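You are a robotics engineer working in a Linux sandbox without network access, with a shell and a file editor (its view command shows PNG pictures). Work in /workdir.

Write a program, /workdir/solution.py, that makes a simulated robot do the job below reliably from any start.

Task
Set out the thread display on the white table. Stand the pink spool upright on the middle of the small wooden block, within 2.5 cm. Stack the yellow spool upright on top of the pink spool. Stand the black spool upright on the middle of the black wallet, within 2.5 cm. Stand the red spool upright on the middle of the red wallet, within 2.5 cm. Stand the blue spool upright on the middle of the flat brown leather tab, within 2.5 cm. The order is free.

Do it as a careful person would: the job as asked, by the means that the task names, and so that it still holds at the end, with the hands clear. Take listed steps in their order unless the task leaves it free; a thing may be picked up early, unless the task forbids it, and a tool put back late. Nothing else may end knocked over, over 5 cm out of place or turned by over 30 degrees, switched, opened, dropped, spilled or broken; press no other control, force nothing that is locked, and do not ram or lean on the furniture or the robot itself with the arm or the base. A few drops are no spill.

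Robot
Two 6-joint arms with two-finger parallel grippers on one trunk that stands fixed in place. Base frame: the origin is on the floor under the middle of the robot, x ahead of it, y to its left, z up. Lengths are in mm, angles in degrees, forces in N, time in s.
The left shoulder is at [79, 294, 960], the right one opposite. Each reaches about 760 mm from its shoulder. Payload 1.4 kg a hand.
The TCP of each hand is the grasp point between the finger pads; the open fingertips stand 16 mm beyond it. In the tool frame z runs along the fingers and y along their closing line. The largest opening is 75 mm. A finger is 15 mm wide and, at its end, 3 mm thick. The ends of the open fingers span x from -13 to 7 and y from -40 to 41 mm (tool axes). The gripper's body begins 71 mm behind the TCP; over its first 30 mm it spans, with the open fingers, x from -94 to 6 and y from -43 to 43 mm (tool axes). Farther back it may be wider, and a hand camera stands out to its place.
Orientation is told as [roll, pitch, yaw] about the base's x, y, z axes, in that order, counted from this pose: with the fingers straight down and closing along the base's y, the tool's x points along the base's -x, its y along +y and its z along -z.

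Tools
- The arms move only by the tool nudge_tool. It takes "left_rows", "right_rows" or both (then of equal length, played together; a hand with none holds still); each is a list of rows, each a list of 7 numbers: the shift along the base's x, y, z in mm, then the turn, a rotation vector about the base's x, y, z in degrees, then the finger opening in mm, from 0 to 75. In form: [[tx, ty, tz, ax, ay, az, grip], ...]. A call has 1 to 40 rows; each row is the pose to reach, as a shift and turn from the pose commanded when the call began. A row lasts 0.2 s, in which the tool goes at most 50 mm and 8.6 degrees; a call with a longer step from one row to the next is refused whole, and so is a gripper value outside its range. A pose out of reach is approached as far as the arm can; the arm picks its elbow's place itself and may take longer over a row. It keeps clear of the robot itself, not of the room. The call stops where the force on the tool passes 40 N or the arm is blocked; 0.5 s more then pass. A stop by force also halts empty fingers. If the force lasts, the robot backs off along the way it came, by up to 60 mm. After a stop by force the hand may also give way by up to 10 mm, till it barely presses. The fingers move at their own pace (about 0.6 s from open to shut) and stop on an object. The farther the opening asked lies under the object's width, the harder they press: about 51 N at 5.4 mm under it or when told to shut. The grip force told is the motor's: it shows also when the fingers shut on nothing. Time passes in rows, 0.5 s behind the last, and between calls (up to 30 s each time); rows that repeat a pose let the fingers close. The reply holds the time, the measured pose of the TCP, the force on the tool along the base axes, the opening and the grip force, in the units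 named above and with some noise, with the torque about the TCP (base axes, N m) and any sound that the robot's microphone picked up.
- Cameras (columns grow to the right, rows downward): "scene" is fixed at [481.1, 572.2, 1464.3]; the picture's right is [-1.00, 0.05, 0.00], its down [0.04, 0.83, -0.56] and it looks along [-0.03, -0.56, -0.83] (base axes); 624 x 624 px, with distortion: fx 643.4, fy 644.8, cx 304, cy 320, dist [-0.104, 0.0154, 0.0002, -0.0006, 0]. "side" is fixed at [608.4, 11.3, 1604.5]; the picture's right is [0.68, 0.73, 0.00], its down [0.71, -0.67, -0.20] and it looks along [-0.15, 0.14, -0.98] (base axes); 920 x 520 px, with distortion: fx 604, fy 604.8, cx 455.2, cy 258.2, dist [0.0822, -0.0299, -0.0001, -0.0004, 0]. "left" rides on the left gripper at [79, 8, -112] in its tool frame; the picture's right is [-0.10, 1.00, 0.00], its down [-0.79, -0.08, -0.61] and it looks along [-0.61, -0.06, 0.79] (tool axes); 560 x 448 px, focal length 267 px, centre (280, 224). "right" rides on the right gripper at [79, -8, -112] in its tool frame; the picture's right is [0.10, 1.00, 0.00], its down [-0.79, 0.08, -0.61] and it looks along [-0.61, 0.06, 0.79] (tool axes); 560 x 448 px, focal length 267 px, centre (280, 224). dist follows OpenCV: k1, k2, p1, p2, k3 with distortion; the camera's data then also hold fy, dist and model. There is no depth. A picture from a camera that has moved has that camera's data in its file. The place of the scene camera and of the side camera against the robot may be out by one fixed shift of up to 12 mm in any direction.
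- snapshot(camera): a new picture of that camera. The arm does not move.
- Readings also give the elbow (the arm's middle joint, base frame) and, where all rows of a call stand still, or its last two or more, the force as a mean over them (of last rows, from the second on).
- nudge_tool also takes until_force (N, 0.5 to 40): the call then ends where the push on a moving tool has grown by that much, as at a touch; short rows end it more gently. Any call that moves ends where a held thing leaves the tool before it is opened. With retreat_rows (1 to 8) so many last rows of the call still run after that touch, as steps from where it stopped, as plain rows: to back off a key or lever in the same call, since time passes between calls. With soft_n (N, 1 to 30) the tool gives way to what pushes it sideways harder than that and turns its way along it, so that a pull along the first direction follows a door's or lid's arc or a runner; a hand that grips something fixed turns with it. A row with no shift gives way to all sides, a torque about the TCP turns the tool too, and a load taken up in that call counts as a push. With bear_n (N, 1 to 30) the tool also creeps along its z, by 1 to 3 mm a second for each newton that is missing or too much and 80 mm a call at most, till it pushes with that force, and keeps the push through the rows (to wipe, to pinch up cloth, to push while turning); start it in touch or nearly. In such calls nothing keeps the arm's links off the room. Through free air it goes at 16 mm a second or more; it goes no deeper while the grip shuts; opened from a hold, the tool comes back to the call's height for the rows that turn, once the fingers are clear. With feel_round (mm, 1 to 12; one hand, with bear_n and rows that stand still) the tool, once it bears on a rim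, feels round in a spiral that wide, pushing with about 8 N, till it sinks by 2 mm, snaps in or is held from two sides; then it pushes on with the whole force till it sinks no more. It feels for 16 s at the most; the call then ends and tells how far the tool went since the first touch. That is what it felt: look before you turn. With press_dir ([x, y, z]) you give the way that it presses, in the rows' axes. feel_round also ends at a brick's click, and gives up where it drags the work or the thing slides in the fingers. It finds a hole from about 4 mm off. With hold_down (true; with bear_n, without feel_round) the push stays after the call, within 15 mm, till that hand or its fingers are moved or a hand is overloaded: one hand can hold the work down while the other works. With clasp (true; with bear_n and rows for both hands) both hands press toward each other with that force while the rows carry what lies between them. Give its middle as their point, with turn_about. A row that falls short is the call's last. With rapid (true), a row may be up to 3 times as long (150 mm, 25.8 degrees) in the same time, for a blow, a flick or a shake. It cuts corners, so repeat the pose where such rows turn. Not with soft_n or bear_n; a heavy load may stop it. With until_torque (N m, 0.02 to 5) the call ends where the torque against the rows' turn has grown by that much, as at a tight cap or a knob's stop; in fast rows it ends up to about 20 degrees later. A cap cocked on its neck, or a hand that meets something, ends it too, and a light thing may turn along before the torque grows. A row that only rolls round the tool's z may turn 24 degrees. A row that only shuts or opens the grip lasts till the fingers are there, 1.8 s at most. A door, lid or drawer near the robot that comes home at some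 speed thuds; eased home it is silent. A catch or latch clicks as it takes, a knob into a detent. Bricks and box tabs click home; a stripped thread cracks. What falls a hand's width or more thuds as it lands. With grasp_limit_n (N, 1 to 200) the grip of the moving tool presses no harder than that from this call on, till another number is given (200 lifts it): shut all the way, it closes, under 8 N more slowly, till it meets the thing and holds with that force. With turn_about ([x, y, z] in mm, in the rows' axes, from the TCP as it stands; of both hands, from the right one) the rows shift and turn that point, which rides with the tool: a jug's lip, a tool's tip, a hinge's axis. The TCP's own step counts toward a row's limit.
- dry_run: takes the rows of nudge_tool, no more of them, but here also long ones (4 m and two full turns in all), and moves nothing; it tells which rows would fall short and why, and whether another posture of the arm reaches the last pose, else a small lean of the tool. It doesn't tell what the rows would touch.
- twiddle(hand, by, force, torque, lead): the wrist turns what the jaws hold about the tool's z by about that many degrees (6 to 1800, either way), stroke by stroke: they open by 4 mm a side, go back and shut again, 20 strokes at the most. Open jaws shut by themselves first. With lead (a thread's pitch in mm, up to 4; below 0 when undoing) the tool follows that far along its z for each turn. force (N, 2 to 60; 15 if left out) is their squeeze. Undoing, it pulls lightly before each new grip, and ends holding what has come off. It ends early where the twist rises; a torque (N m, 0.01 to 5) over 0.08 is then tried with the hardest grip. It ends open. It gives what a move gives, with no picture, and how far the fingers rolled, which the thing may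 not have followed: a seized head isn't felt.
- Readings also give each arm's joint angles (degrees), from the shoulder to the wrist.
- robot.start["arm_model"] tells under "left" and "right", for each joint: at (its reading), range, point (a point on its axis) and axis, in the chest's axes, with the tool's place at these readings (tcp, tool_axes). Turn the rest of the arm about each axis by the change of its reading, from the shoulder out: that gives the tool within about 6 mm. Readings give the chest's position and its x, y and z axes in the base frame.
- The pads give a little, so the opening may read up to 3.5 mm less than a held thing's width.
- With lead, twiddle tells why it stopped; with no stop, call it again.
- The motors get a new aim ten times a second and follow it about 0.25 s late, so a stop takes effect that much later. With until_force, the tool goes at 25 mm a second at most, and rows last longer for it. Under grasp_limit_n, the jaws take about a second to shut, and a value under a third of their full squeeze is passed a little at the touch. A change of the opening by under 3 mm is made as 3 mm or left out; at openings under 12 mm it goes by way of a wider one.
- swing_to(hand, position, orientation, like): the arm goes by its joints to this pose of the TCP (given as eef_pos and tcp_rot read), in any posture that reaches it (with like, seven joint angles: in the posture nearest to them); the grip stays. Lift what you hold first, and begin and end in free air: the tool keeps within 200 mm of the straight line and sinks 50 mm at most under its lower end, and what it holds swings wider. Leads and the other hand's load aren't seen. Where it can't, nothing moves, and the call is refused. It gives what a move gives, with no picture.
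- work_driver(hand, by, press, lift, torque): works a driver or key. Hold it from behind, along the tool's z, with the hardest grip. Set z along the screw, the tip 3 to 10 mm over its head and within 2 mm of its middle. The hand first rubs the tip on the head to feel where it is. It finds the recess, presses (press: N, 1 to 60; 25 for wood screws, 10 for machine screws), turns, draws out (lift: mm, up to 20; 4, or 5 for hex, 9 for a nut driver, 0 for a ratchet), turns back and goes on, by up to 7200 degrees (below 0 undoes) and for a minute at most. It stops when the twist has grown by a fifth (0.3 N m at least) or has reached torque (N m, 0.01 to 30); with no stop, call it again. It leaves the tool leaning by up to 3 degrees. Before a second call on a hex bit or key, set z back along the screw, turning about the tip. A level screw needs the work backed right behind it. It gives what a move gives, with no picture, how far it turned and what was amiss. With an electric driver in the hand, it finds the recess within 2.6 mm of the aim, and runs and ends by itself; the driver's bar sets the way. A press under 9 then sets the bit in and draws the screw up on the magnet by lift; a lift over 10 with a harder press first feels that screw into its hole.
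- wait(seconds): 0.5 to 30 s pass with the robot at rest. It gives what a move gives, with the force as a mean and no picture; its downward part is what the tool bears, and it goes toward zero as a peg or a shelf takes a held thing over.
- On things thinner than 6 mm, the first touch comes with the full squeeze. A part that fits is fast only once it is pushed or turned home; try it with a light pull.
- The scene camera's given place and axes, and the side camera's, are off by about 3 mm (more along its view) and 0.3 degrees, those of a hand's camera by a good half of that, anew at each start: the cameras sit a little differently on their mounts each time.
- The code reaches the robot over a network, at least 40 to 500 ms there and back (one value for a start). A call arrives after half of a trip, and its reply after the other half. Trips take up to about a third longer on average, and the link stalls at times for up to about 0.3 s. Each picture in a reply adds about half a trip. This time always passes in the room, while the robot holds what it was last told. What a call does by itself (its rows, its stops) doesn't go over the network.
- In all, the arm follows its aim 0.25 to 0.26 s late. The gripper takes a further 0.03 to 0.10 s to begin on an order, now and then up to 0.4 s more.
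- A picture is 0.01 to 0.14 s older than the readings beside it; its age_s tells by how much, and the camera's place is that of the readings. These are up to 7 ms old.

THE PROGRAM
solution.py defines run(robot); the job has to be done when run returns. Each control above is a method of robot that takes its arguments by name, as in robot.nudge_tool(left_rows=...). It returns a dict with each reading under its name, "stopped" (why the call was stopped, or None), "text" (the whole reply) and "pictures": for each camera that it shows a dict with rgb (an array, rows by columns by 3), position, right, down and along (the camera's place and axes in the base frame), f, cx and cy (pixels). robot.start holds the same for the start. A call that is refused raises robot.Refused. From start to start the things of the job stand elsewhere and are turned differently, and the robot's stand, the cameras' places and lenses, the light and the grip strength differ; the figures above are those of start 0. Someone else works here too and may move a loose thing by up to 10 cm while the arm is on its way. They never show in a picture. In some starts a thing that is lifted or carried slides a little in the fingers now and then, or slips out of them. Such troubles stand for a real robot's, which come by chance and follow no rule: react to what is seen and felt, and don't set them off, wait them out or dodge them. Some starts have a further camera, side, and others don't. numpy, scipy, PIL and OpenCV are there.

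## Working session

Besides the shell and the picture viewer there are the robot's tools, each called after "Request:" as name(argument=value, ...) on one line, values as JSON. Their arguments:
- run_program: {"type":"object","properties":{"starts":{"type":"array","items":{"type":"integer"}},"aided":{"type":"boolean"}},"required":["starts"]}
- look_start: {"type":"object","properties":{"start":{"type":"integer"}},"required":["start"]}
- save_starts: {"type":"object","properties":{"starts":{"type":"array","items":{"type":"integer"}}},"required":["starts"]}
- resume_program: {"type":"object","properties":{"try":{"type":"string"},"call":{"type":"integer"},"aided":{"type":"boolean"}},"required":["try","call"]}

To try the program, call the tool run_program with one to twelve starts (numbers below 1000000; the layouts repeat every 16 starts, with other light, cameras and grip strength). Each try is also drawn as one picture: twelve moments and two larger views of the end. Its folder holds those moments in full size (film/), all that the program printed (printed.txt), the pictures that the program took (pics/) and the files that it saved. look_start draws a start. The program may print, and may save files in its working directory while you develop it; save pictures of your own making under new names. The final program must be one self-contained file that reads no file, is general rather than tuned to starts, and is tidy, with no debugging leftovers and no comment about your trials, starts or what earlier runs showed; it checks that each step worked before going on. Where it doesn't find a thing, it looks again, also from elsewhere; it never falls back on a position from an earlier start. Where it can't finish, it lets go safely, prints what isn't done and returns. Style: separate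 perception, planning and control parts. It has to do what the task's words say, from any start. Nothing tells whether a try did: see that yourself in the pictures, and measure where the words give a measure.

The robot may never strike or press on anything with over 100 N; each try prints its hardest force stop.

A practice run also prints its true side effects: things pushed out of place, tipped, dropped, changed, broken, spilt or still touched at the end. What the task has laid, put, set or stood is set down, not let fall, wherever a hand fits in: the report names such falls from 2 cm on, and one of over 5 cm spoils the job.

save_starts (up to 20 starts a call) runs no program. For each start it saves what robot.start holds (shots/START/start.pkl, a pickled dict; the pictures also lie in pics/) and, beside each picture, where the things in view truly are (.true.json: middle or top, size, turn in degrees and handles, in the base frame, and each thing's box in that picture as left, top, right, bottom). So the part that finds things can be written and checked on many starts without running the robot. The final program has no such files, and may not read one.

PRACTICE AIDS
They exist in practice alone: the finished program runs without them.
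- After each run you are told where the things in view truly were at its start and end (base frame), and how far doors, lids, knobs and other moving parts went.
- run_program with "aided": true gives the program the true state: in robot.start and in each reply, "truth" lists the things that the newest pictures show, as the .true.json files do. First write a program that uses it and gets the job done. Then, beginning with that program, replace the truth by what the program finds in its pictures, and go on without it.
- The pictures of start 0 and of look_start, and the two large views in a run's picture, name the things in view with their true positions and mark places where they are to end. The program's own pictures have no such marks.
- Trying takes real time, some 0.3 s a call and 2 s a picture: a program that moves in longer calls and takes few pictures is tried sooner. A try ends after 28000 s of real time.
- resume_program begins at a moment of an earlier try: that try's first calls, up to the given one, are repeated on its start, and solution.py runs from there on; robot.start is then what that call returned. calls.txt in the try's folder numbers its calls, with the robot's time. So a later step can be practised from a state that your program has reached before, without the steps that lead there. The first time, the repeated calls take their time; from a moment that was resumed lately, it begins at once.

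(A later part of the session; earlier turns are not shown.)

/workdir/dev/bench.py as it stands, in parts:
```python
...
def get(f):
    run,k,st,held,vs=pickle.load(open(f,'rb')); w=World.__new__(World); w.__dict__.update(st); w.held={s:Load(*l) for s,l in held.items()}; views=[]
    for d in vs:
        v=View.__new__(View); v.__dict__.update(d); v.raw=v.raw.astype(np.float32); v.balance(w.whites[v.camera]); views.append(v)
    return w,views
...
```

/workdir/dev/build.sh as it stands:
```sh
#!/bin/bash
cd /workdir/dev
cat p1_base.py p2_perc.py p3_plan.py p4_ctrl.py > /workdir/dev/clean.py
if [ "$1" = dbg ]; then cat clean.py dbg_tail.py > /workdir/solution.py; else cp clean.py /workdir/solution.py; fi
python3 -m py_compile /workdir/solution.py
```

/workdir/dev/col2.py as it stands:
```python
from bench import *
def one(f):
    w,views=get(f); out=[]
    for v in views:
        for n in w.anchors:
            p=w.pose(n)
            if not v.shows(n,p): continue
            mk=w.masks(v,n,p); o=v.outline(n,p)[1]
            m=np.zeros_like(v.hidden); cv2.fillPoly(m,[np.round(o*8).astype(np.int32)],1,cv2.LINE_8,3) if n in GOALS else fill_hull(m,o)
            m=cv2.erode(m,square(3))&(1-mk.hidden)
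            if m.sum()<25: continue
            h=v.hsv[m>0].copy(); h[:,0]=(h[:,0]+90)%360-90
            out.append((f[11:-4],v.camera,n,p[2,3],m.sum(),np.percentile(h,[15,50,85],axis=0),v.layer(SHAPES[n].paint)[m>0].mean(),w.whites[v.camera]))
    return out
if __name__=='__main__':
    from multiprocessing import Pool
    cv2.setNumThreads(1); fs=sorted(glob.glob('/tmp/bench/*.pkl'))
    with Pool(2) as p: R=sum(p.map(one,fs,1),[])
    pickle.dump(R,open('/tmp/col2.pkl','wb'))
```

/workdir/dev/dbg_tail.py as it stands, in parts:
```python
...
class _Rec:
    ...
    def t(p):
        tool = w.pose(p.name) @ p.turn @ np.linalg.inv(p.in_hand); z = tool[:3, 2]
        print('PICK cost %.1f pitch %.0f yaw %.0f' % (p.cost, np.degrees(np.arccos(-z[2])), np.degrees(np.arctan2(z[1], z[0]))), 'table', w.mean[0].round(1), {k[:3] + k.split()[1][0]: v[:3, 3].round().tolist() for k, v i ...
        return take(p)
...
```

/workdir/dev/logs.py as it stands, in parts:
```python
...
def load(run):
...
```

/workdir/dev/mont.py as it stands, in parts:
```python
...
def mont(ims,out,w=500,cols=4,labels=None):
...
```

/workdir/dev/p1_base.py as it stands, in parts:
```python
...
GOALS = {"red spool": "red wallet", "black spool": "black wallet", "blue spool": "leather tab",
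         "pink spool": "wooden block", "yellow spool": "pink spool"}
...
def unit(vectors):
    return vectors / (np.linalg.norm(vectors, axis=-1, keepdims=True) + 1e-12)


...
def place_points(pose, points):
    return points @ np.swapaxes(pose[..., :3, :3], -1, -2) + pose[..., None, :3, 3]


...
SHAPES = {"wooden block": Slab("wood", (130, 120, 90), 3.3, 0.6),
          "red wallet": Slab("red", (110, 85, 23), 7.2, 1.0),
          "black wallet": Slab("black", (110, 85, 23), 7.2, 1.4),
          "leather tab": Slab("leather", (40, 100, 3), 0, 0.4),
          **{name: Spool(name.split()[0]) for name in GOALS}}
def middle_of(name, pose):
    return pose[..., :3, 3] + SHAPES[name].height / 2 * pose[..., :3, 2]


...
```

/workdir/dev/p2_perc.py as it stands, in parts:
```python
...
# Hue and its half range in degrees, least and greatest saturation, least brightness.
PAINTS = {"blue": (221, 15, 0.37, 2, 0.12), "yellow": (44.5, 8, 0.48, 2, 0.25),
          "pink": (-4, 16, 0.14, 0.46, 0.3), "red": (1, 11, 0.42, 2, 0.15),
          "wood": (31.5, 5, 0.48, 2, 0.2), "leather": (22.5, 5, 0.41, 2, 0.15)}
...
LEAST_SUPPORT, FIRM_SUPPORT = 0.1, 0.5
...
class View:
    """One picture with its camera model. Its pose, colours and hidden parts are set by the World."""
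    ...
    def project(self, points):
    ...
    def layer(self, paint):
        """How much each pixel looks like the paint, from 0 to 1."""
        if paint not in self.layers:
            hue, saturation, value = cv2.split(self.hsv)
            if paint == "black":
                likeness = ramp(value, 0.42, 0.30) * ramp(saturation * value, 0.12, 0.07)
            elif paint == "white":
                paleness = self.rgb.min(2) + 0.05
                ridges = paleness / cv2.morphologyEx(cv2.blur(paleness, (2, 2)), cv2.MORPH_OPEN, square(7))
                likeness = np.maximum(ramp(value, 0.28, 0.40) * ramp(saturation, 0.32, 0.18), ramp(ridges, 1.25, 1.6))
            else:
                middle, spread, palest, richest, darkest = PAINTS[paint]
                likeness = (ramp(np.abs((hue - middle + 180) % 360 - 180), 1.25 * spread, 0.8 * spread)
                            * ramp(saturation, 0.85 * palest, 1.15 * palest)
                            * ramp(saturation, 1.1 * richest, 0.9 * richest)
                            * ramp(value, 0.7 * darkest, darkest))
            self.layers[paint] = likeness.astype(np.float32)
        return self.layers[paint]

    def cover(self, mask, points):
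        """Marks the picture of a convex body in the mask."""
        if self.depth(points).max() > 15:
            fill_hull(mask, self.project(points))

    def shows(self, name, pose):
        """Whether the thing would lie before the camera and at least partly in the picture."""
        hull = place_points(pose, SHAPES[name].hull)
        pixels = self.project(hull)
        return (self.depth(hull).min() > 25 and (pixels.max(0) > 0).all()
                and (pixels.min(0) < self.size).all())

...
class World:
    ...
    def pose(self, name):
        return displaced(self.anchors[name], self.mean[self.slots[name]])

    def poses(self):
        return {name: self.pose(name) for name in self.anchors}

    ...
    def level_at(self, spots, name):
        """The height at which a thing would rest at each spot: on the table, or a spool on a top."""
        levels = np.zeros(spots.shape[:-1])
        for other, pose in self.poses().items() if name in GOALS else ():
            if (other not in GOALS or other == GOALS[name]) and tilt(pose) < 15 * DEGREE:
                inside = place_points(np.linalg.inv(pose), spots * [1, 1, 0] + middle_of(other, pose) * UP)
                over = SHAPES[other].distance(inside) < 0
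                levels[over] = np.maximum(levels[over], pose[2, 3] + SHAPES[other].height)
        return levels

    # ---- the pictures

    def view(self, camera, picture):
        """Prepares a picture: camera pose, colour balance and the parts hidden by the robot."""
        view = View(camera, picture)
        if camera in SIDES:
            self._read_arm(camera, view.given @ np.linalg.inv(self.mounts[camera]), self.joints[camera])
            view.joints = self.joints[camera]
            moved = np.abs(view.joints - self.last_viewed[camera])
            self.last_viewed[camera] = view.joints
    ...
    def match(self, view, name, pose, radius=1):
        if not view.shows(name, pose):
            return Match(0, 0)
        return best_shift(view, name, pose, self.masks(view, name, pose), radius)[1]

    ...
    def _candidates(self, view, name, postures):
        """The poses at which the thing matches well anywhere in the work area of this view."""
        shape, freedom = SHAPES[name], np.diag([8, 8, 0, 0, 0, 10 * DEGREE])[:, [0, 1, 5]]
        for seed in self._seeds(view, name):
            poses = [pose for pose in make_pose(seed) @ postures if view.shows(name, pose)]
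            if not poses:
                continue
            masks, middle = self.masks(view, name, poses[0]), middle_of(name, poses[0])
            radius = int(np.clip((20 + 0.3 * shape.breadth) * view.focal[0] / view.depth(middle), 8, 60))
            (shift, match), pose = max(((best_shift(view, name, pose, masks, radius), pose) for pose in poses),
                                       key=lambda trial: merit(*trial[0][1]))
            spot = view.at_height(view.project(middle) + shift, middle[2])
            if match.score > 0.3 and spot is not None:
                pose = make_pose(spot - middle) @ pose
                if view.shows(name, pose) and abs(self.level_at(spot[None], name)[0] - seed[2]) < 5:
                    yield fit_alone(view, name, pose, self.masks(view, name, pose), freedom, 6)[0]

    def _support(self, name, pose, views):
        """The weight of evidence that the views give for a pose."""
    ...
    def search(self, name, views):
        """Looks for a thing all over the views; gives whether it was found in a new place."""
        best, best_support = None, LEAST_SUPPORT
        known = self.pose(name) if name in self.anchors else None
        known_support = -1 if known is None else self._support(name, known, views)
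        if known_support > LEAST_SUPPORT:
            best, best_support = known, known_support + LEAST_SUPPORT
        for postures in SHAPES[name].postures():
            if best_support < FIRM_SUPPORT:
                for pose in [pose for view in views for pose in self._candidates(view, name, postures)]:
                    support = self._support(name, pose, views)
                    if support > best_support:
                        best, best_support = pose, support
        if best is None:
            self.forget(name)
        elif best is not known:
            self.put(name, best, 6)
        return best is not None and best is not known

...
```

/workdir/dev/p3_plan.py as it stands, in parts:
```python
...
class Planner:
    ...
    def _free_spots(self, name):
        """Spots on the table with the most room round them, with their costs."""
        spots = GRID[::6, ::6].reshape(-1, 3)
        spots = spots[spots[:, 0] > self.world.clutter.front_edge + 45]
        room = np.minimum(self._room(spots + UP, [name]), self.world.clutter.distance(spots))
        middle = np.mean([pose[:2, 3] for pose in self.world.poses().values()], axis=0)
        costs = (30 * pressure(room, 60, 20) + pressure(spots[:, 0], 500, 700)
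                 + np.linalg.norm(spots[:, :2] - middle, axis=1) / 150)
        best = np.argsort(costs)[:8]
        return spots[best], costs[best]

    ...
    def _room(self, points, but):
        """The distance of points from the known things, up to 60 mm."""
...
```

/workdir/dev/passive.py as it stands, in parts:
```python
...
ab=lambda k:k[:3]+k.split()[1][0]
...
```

```bash
cd /workdir/dev && export OMP_NUM_THREADS=1 && cat > crop.py <<'EOF'
from bench import *
w,views=get('/tmp/bench/'+sys.argv[1]+'.pkl'); ims=[];lab=[]
for v in views:
    for n in GOALS:
        if n not in w.anchors or not v.shows(n,w.pose(n)): ims.append(np.zeros((60,60,3),np.uint8)); lab.append(''); continue
        c=v.project(middle_of(n,w.pose(n)))
        ims.append(cv2.getRectSubPix(np.clip(v.raw[...,::-1],0,255).astype(np.uint8),(60,60),tuple(map(float,c)))); lab.append('%s %d/%d'%(ab(n),*(99*np.array(w.match(v,n,w.pose(n),3)))))
mont(ims,'/tmp/m.png',200,5,lab)
EOF
python3 crop.py 007_start8_006
```

```text
(no output)
```

View /tmp/m.png

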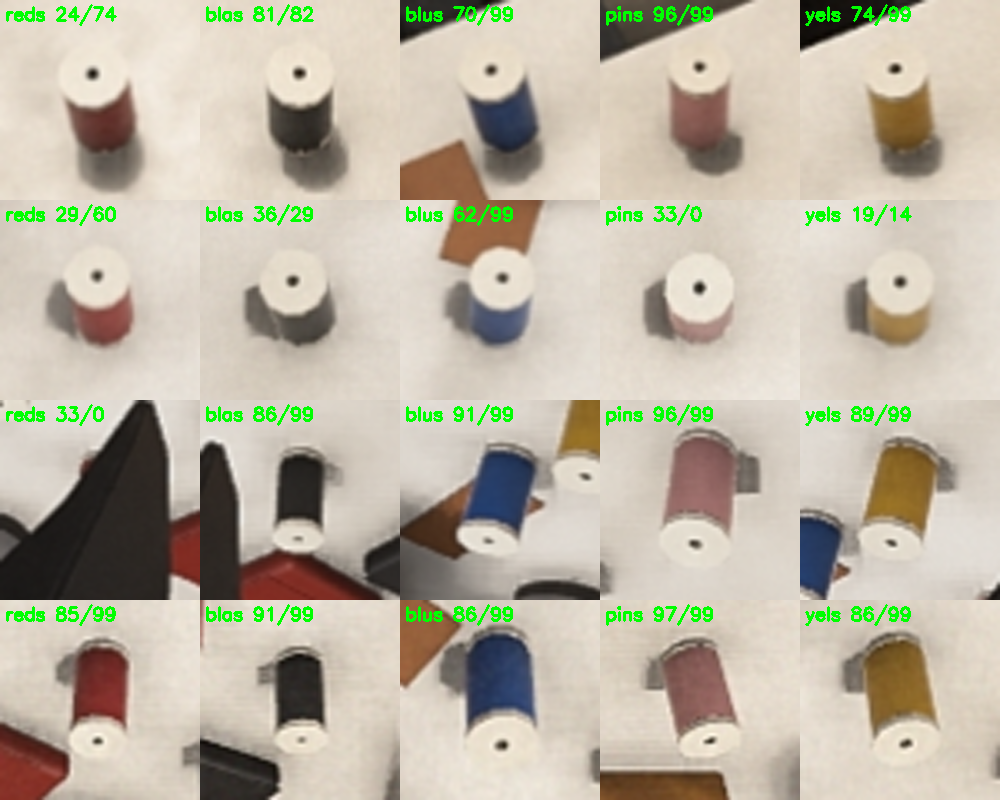

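```bash
cd /workdir/dev && export OMP_NUM_THREADS=1 && sed -i 's/w.whites\[v.camera\]))/np.linalg.norm(np.cross(p[:3,2],unit(v.eye-middle_of(n,p))))))/' col2.py && python3 col2.py && python3 - <<'EOF'
import pickle,numpy as np
np.set_printoptions(suppress=True,precision=2,linewidth=220)
R=pickle.load(open('/tmp/col2.pkl','rb'))
E=[0,.2,.26,.32,.38,.44,.5,.6,.7,.85,1.01]
for n in ['pink spool','red spool','blue spool','yellow spool','black spool']:
  for up in (0,1):
    for a,b in zip(E,E[1:]):
        L=[r for r in R if r[2]==n and (r[3]>10)==up and a<=r[7]<b and r[0][:10]!='007_start0']
        if L:
            q=np.array([r[5][1] for r in L]); q[:,0]%=360 if 'blue' in n else 1e9; q[:,0]=(q[:,0]+500)%1e9-500
            print(n[:4],up,a,len(L),'H',np.percentile(q[:,0],[0,50,100]).round(),'S',np.percentile(q[:,1],[0,50,100]),'V',np.percentile(q[:,2],[0,50,100]),'like',np.percentile([r[6] for r in L],[0,50]))
EOF
```

```text
pink 0 0 4 H [-1. -0.  1.] S [0.15 0.15 0.17] V [0.68 0.74 0.75] like [0.6  0.65]
pink 0 0.2 1 H [-0. -0. -0.] S [0.15 0.15 0.15] V [0.74 0.74 0.74] like [0.65 0.65]
pink 0 0.26 6 H [1. 2. 2.] S [0.22 0.23 0.24] V [0.61 0.63 0.64] like [0.96 0.96]
pink 0 0.32 15 H [-6. -2.  2.] S [0.19 0.21 0.23] V [0.56 0.73 0.8 ] like [0.88 0.94]
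pink 0 0.38 5 H [-3. -2. -2.] S [0.21 0.22 0.22] V [0.73 0.74 0.85] like [0.93 0.96]
pink 0 0.5 16 H [-2.  1.  3.] S [0.26 0.28 0.29] V [0.56 0.68 0.73] like [0.87 0.99]
pink 0 0.6 31 H [-9. -4.  1.] S [0.24 0.26 0.27] V [0.58 0.72 0.87] like [0.96 0.99]
pink 0 0.7 53 H [-5. -2.  5.] S [0.24 0.27 0.29] V [0.55 0.66 0.89] like [0.95 0.99]
pink 1 0.2 6 H [ 8. 10. 14.] S [0.35 0.37 0.43] V [0.38 0.56 0.73] like [0.2  0.65]
pink 1 0.26 12 H [ 8. 11. 14.] S [0.36 0.38 0.42] V [0.4  0.52 0.69] like [0.18 0.6 ]
pink 1 0.5 4 H [ 7.  9. 10.] S [0.4  0.44 0.46] V [0.46 0.49 0.54] like [0.41 0.53]
pink 1 0.6 2 H [-2. -2. -1.] S [0.31 0.32 0.32] V [0.48 0.49 0.5 ] like [0.99 0.99]
pink 1 0.7 14 H [-2.  1.  4.] S [0.31 0.33 0.35] V [0.5  0.57 0.63] like [0.85 0.97]
pink 1 0.85 28 H [-1.  2.  5.] S [0.31 0.34 0.37] V [0.45 0.57 0.76] like [0.79 0.97]
red  0 0.2 8 H [1. 1. 2.] S [0.26 0.27 0.28] V [0.47 0.47 0.49] like [0. 0.]
red  0 0.26 1 H [1. 1. 1.] S [0.28 0.28 0.28] V [0.5 0.5 0.5] like [0. 0.]
red  0 0.38 12 H [1. 3. 4.] S [0.39 0.41 0.45] V [0.32 0.5  0.58] like [0.39 0.42]
red  0 0.5 3 H [1. 1. 2.] S [0.49 0.56 0.58] V [0.47 0.48 0.49] like [0.72 0.85]
red  0 0.6 5 H [1. 1. 2.] S [0.55 0.6  0.61] V [0.36 0.39 0.56] like [0.84 0.86]
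red  0 0.7 22 H [-1.  0.  3.] S [0.54 0.6  0.64] V [0.38 0.51 0.63] like [0.77 0.88]
red  0 0.85 3 H [0. 1. 3.] S [0.63 0.64 0.64] V [0.58 0.59 0.61] like [0.89 0.93]
red  1 0 20 H [2. 3. 4.] S [0.51 0.55 0.7 ] V [0.36 0.42 0.53] like [0.74 0.89]
red  1 0.2 10 H [3. 3. 3.] S [0.73 0.74 0.75] V [0.53 0.54 0.55] like [0.96 0.97]
red  1 0.26 3 H [4. 4. 4.] S [0.63 0.64 0.64] V [0.38 0.38 0.38] like [0.9  0.92]
red  1 0.44 3 H [1. 2. 2.] S [0.73 0.73 0.74] V [0.49 0.49 0.5 ] like [0.97 0.97]
red  1 0.5 5 H [0. 0. 1.] S [0.73 0.73 0.74] V [0.41 0.41 0.42] like [0.95 0.95]
red  1 0.6 8 H [1. 1. 1.] S [0.69 0.69 0.7 ] V [0.47 0.49 0.52] like [0.97 0.98]
red  1 0.7 52 H [-0.  1.  3.] S [0.68 0.72 0.79] V [0.42 0.46 0.53] like [0.92 0.96]
red  1 0.85 48 H [-0.  1.  4.] S [0.64 0.7  0.73] V [0.43 0.51 0.61] like [0.83 0.91]
blue 0 0 3 H [244. 245. 248.] S [0.25 0.25 0.28] V [0.48 0.48 0.5 ] like [0. 0.]
blue 0 0.2 5 H [230. 233. 234.] S [0.26 0.32 0.33] V [0.52 0.56 0.59] like [0.   0.26]
blue 0 0.26 1 H [225. 225. 225.] S [0.33 0.33 0.33] V [0.62 0.62 0.62] like [0.23 0.23]
blue 0 0.32 33 H [223. 225. 228.] S [0.32 0.44 0.52] V [0.44 0.5  0.65] like [0.18 0.72]
blue 0 0.38 18 H [223. 225. 226.] S [0.41 0.44 0.51] V [0.39 0.45 0.66] like [0.62 0.7 ]
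blue 0 0.44 3 H [224. 224. 224.] S [0.54 0.54 0.55] V [0.45 0.45 0.45] like [0.82 0.82]
blue 0 0.5 21 H [221. 222. 224.] S [0.46 0.6  0.63] V [0.29 0.4  0.6 ] like [0.71 0.89]
blue 0 0.6 46 H [219. 221. 223.] S [0.57 0.62 0.72] V [0.4  0.51 0.6 ] like [0.83 0.9 ]
blue 0 0.7 54 H [218. 221. 222.] S [0.56 0.62 0.73] V [0.45 0.53 0.64] like [0.84 0.91]
blue 0 0.85 19 H [219. 220. 222.] S [0.62 0.68 0.74] V [0.39 0.55 0.69] like [0.86 0.94]
yell 0 0.26 19 H [36. 37. 38.] S [0.42 0.45 0.5 ] V [0.56 0.65 0.7 ] like [0.1  0.24]
yell 0 0.32 6 H [36. 36. 36.] S [0.42 0.45 0.45] V [0.58 0.59 0.6 ] like [0.12 0.16]
yell 0 0.38 5 H [39. 39. 39.] S [0.5  0.55 0.56] V [0.68 0.71 0.76] like [0.51 0.72]
yell 0 0.44 13 H [39. 40. 41.] S [0.55 0.59 0.62] V [0.67 0.71 0.77] like [0.73 0.8 ]
yell 0 0.5 26 H [38. 39. 40.] S [0.56 0.59 0.66] V [0.5  0.67 0.79] like [0.69 0.77]
yell 0 0.6 14 H [39. 40. 41.] S [0.62 0.67 0.68] V [0.59 0.67 0.71] like [0.78 0.86]
yell 0 0.7 91 H [39. 41. 42.] S [0.64 0.68 0.74] V [0.37 0.67 0.81] like [0.85 0.91]
yell 1 0.26 7 H [37. 38. 40.] S [0.65 0.66 0.69] V [0.49 0.6  0.75] like [0.45 0.81]
yell 1 0.5 1 H [38. 38. 38.] S [0.73 0.73 0.73] V [0.49 0.49 0.49] like [0.82 0.82]
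yell 1 0.7 4 H [41. 41. 42.] S [0.73 0.77 0.78] V [0.59 0.66 0.68] like [0.96 0.98]
yell 1 0.85 8 H [41. 41. 42.] S [0.72 0.75 0.81] V [0.57 0.61 0.82] like [0.95 0.98]
blac 0 0 2 H [24. 27. 30.] S [0.04 0.04 0.04] V [0.37 0.38 0.38] like [0.3  0.33]
blac 0 0.2 3 H [-5. 10. 12.] S [0.02 0.02 0.03] V [0.29 0.33 0.34] like [0.55 0.59]
blac 0 0.26 1 H [35. 35. 35.] S [0.05 0.05 0.05] V [0.36 0.36 0.36] like [0.42 0.42]
blac 0 0.38 2 H [32. 34. 35.] S [0.07 0.07 0.07] V [0.24 0.25 0.25] like [0.83 0.84]
blac 0 0.5 5 H [25. 26. 40.] S [0.03 0.08 0.13] V [0.17 0.21 0.23] like [0.78 0.92]
blac 0 0.6 8 H [20. 30. 35.] S [0.02 0.05 0.12] V [0.21 0.21 0.25] like [0.8  0.92]
blac 0 0.7 23 H [ -0.  30. 226.] S [0.02 0.04 0.17] V [0.18 0.21 0.26] like [0.81 0.93]
blac 0 0.85 2 H [29. 30. 32.] S [0.12 0.12 0.13] V [0.23 0.23 0.24] like [0.87 0.92]
blac 1 0.2 8 H [25. 27. 32.] S [0.14 0.15 0.16] V [0.14 0.14 0.15] like [0.93 0.98]
blac 1 0.32 7 H [26. 28. 31.] S [0.16 0.17 0.18] V [0.11 0.11 0.11] like [0.98 0.99]
blac 1 0.38 7 H [22. 27. 32.] S [0.1  0.11 0.11] V [0.12 0.13 0.13] like [0.94 0.98]
blac 1 0.6 10 H [ 3. 23. 24.] S [0.04 0.1  0.12] V [0.11 0.12 0.13] like [0.96 0.97]
blac 1 0.7 46 H [-24.  13.  60.] S [0.04 0.07 0.23] V [0.09 0.12 0.14] like [0.93 0.97]
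blac 1 0.85 50 H [-1. 23. 40.] S [0.05 0.08 0.25] V [0.11 0.13 0.2 ] like [0.83 0.92]
```

```bash
cd /workdir/dev && export OMP_NUM_THREADS=1 && python3 - <<'EOF'
import re
s=open('p2_perc.py').read()
s=s.replace('''PAINTS = {"blue": (221, 15, 0.37, 2, 0.12), "yellow": (44.5, 8, 0.48, 2, 0.25),
          "pink": (-4, 16, 0.14, 0.46, 0.3), "red": (1, 11, 0.42, 2, 0.15),''','''PAINTS = {"blue": (223, 15, 0.37, 2, 0.12), "yellow": (44.5, 8, 0.48, 2, 0.25),
          "pink": (0, 18, 0.15, 0.52, 0.3), "red": (1, 11, 0.42, 2, 0.15),''')
s=s.replace('''                middle, spread, palest, richest, darkest = PAINTS[paint]
''','''                middle, spread, palest, richest, darkest = PAINTS[paint]
                if paint + " spool" in GOALS:
                    palest = palest * self._thread_richness()
''')
s=s.replace('''    def cover(self, mask, points):''','''    def _thread_richness(self):
        """The share of its saturation that upright thread keeps: seen steeply it mirrors the table."""
        flat = (np.indices(self.size).T - self.centre) / self.focal
        rays = unit(np.dstack([flat, np.ones(flat.shape[:2])])) @ self.pose[:3, :3].T
        return np.interp(np.hypot(rays[..., 0], rays[..., 1]), [0.25, 0.65], [0.55, 1])

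    def cover(self, mask, points):''')
s=s.replace('''        known = self.pose(name) if name in self.anchors else None
        known_support = -1 if known is None else self._support(name, known, views)
        if known_support > LEAST_SUPPORT:
            best, best_support = known, known_support + LEAST_SUPPORT
''','''        known = self.pose(name) if name in self.anchors else None
        known_support = -1 if known is None else self._support(name, known, views)
        if known_support > -LEAST_SUPPORT:
            best, best_support = known, max(known_support, LEAST_SUPPORT) + LEAST_SUPPORT
''')
s=s.replace('''                if view.shows(name, pose) and abs(self.level_at(spot[None], name)[0] - seed[2]) < 5:
''','''                if (view.shows(name, pose) and abs(self.level_at(spot[None], name)[0] - seed[2]) < 5
                        and self.room(spot[None], [name])[0] > 4):
''')
s=s.replace('''    # ---- the pictures
''','''    def room(self, points, but):
        """The distance of points from the known things, up to 60 mm."""
        room = np.full(points.shape[:-1], 60.0)
        for name, pose in self.poses().items():
            if name not in but:
                reach = np.linalg.norm(np.ptp(SHAPES[name].hull, axis=0)) / 2 + 60
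                near = (np.abs(points - middle_of(name, pose)) < reach).all(-1)
                distance = SHAPES[name].distance(place_points(np.linalg.inv(pose), points[near]))
                room[near] = np.minimum(room[near], distance)
        return room

    # ---- the pictures
''')
open('p2_perc.py','w').write(s)
s=open('p3_plan.py').read()
s=re.sub(r'    def _room\(self, points, but\):.*?        return room\n\n','',s,1,flags=re.S)
s=s.replace('self._room(','self.world.room(')
open('p3_plan.py','w').write(s)
EOF
./build.sh dbg; time STEP=2 python3 bench.py '*'; cat t6.py data.py
```

```text
007_start0_006 blas true 0.27 found 0.29 false -0.17 [643. 344.  15.] 1 |  77/99  33/ 0  74/99  48/ 0 at [578. 114.  28.]
007_start5_243 pins true 0.23 found 0.31 false -0.41 [545. 405.  28.] 0 |  58/99  43/99  67/99  70/99 at [555. 222. 118.]
007_start7_173 yels true 0.31 found 0.30 false 0.13 [562. 302. 118.] 0 |  88/99  91/99  38/ 0  33/ 0 at [561. 224. 176.]
reds true q [0.38, 0.65, 1.1] found [0.38, 0.86, 1.17] false [-0.45, -0.25, 0.01]
blas true q [0.27, 0.66, 0.83] found [0.29, 0.71, 0.84] false [-0.11, 0.08, 0.21]
blus true q [0.76, 0.96, 1.1] found [0.78, 0.98, 1.16] false [-0.25, -0.13, 0.0]
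pins true q [0.23, 0.52, 1.02] found [0.31, 0.54, 1.07] false [-0.3, -0.12, 0.0]
yels true q [0.31, 0.85, 0.95] found [0.3, 0.88, 0.99] false [-0.5, -0.25, 0.13]
# planner test on true layouts
import sys,time,pickle,numpy as np
exec(open('clean.py').read())
import data
NAME={'block':'wooden block','tab':'leather tab',**{c:c+' spool' for c in ['blue','yellow','pink','red','black']}}
np.set_printoptions(suppress=True,precision=1,linewidth=200)
ang=lambda T:'p%.0f y%.0f'%(np.degrees(np.arccos(-T[2,2])),np.degrees(np.arctan2(T[1,2],T[0,2])))
for i in map(int,sys.argv[1:]):
    st=data.start(i);w=World(st);views=[w.view(c,p) for c,p in sorted(st['pictures'].items(),key=lambda x:x[0] in SIDES)]
    w.survey(views);P=Planner(w)
    for s in SIDES: w.joints[s]=w.joints_for(s,P.lookout(s))[0]
    t=time.time();out=[]
    for k in range(7):
        p=P.next_pick()
        if p is None: break
        tool=w.pose(p.name)@p.turn@np.linalg.inv(p.in_hand);w.forget(p.name)
        q=P.place(p.side,p.name,p.in_hand,P.destination(p.name))
        sp=(w.pose(q.base) if q.base else np.eye(4))@q.on_base;t2=sp@np.linalg.inv(p.in_hand)
        out.append('%s %s %.1f/%.1f %s>%s e%.0f s%.0f'%(p.name[:4],p.side[0],p.cost-q.cost,q.cost,ang(tool),ang(t2),np.degrees(w.joints_for(p.side,t2)[0][2]),np.linalg.norm(q.on_base[:2,3])))
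        w.put(p.name,make_pose(sp[:3,3]),1)
    print(i,'%.0fs'%(time.time()-t),' | '.join(out),P.undone())
import numpy as np, pickle, json, glob
def label(things):
    """true things -> dict by task name"""
    blk=[t for t in things if 'block' in t['name']][0]
    o=np.array(blk['centre'][:2])-[600,270]
    out={'block':blk}
    sp=[t for t in things if 'spool' in t['name']]
    from scipy.optimize import linear_sum_assignment as lsa
    def asg(L,names,pts):
        if not L: return
        C=np.array([[np.sum((np.array(t['centre'][:2])-o-p)**2) for p in pts] for t in L])
        for i,j in zip(*lsa(C)): out[names[j]]=L[i]
    asg(sp,['blue','yellow','pink','red','black'],np.array([(470,-20),(470,70),(470,170),(570,-15),(580,110)]))
    asg([t for t in things if 'wallet' in t['name']],['red wallet','black wallet'],np.array([(720,-20),(720,110)]))
    out['tab']=[t for t in things if 'tab' in t['name']][0]
    return out
def truth(i):
    T={}
    for j in (i,i%16):
        for f in glob.glob(f'/workdir/shots/{j}/pics/*.true.json'):
            for t in json.load(open(f))['things']:
                if 'size' in t: T[(t['name'],tuple(t['centre']))]=t
    return label(list(T.values()))
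def start(i): return pickle.load(open(f'/workdir/shots/{i}/start.pkl','rb'))<stdin>:47: DeprecationWarning: 'count' is passed as positional argument

real	2m14.066s
user	4m21.044s
sys	0m2.703s
```

```bash
cd /workdir/dev && export OMP_NUM_THREADS=1 && cat > /tmp/e.py <<'EOF'
import sys; sys.path.insert(0,'/workdir/dev')
from bench import *
log=logs.load('007_start0'); ims=[];lab=[]
for k,(n,a,r) in enumerate(log):
    if n=='snapshot' and k>=64:
        c=a['camera']; p=r['pictures'][c]; t=[t for t in r.get('truth',[]) if 'spool' in t['name'] and t.get('tilt',0)>45]
        if t and len(ims)<20 and (k<90 or k%5==0):
            v=View(c,p); q=v.project(np.array(t[0]['centre'],float)); 
            ims.append(cv2.getRectSubPix(p['rgb'][...,::-1].copy(),(110,110),tuple(map(float,q)))); lab.append('%d %s'%(k,c))
mont(ims,'/tmp/m.png',260,5,lab)
EOF
python3 /tmp/e.py
```

```text
(no output)
```

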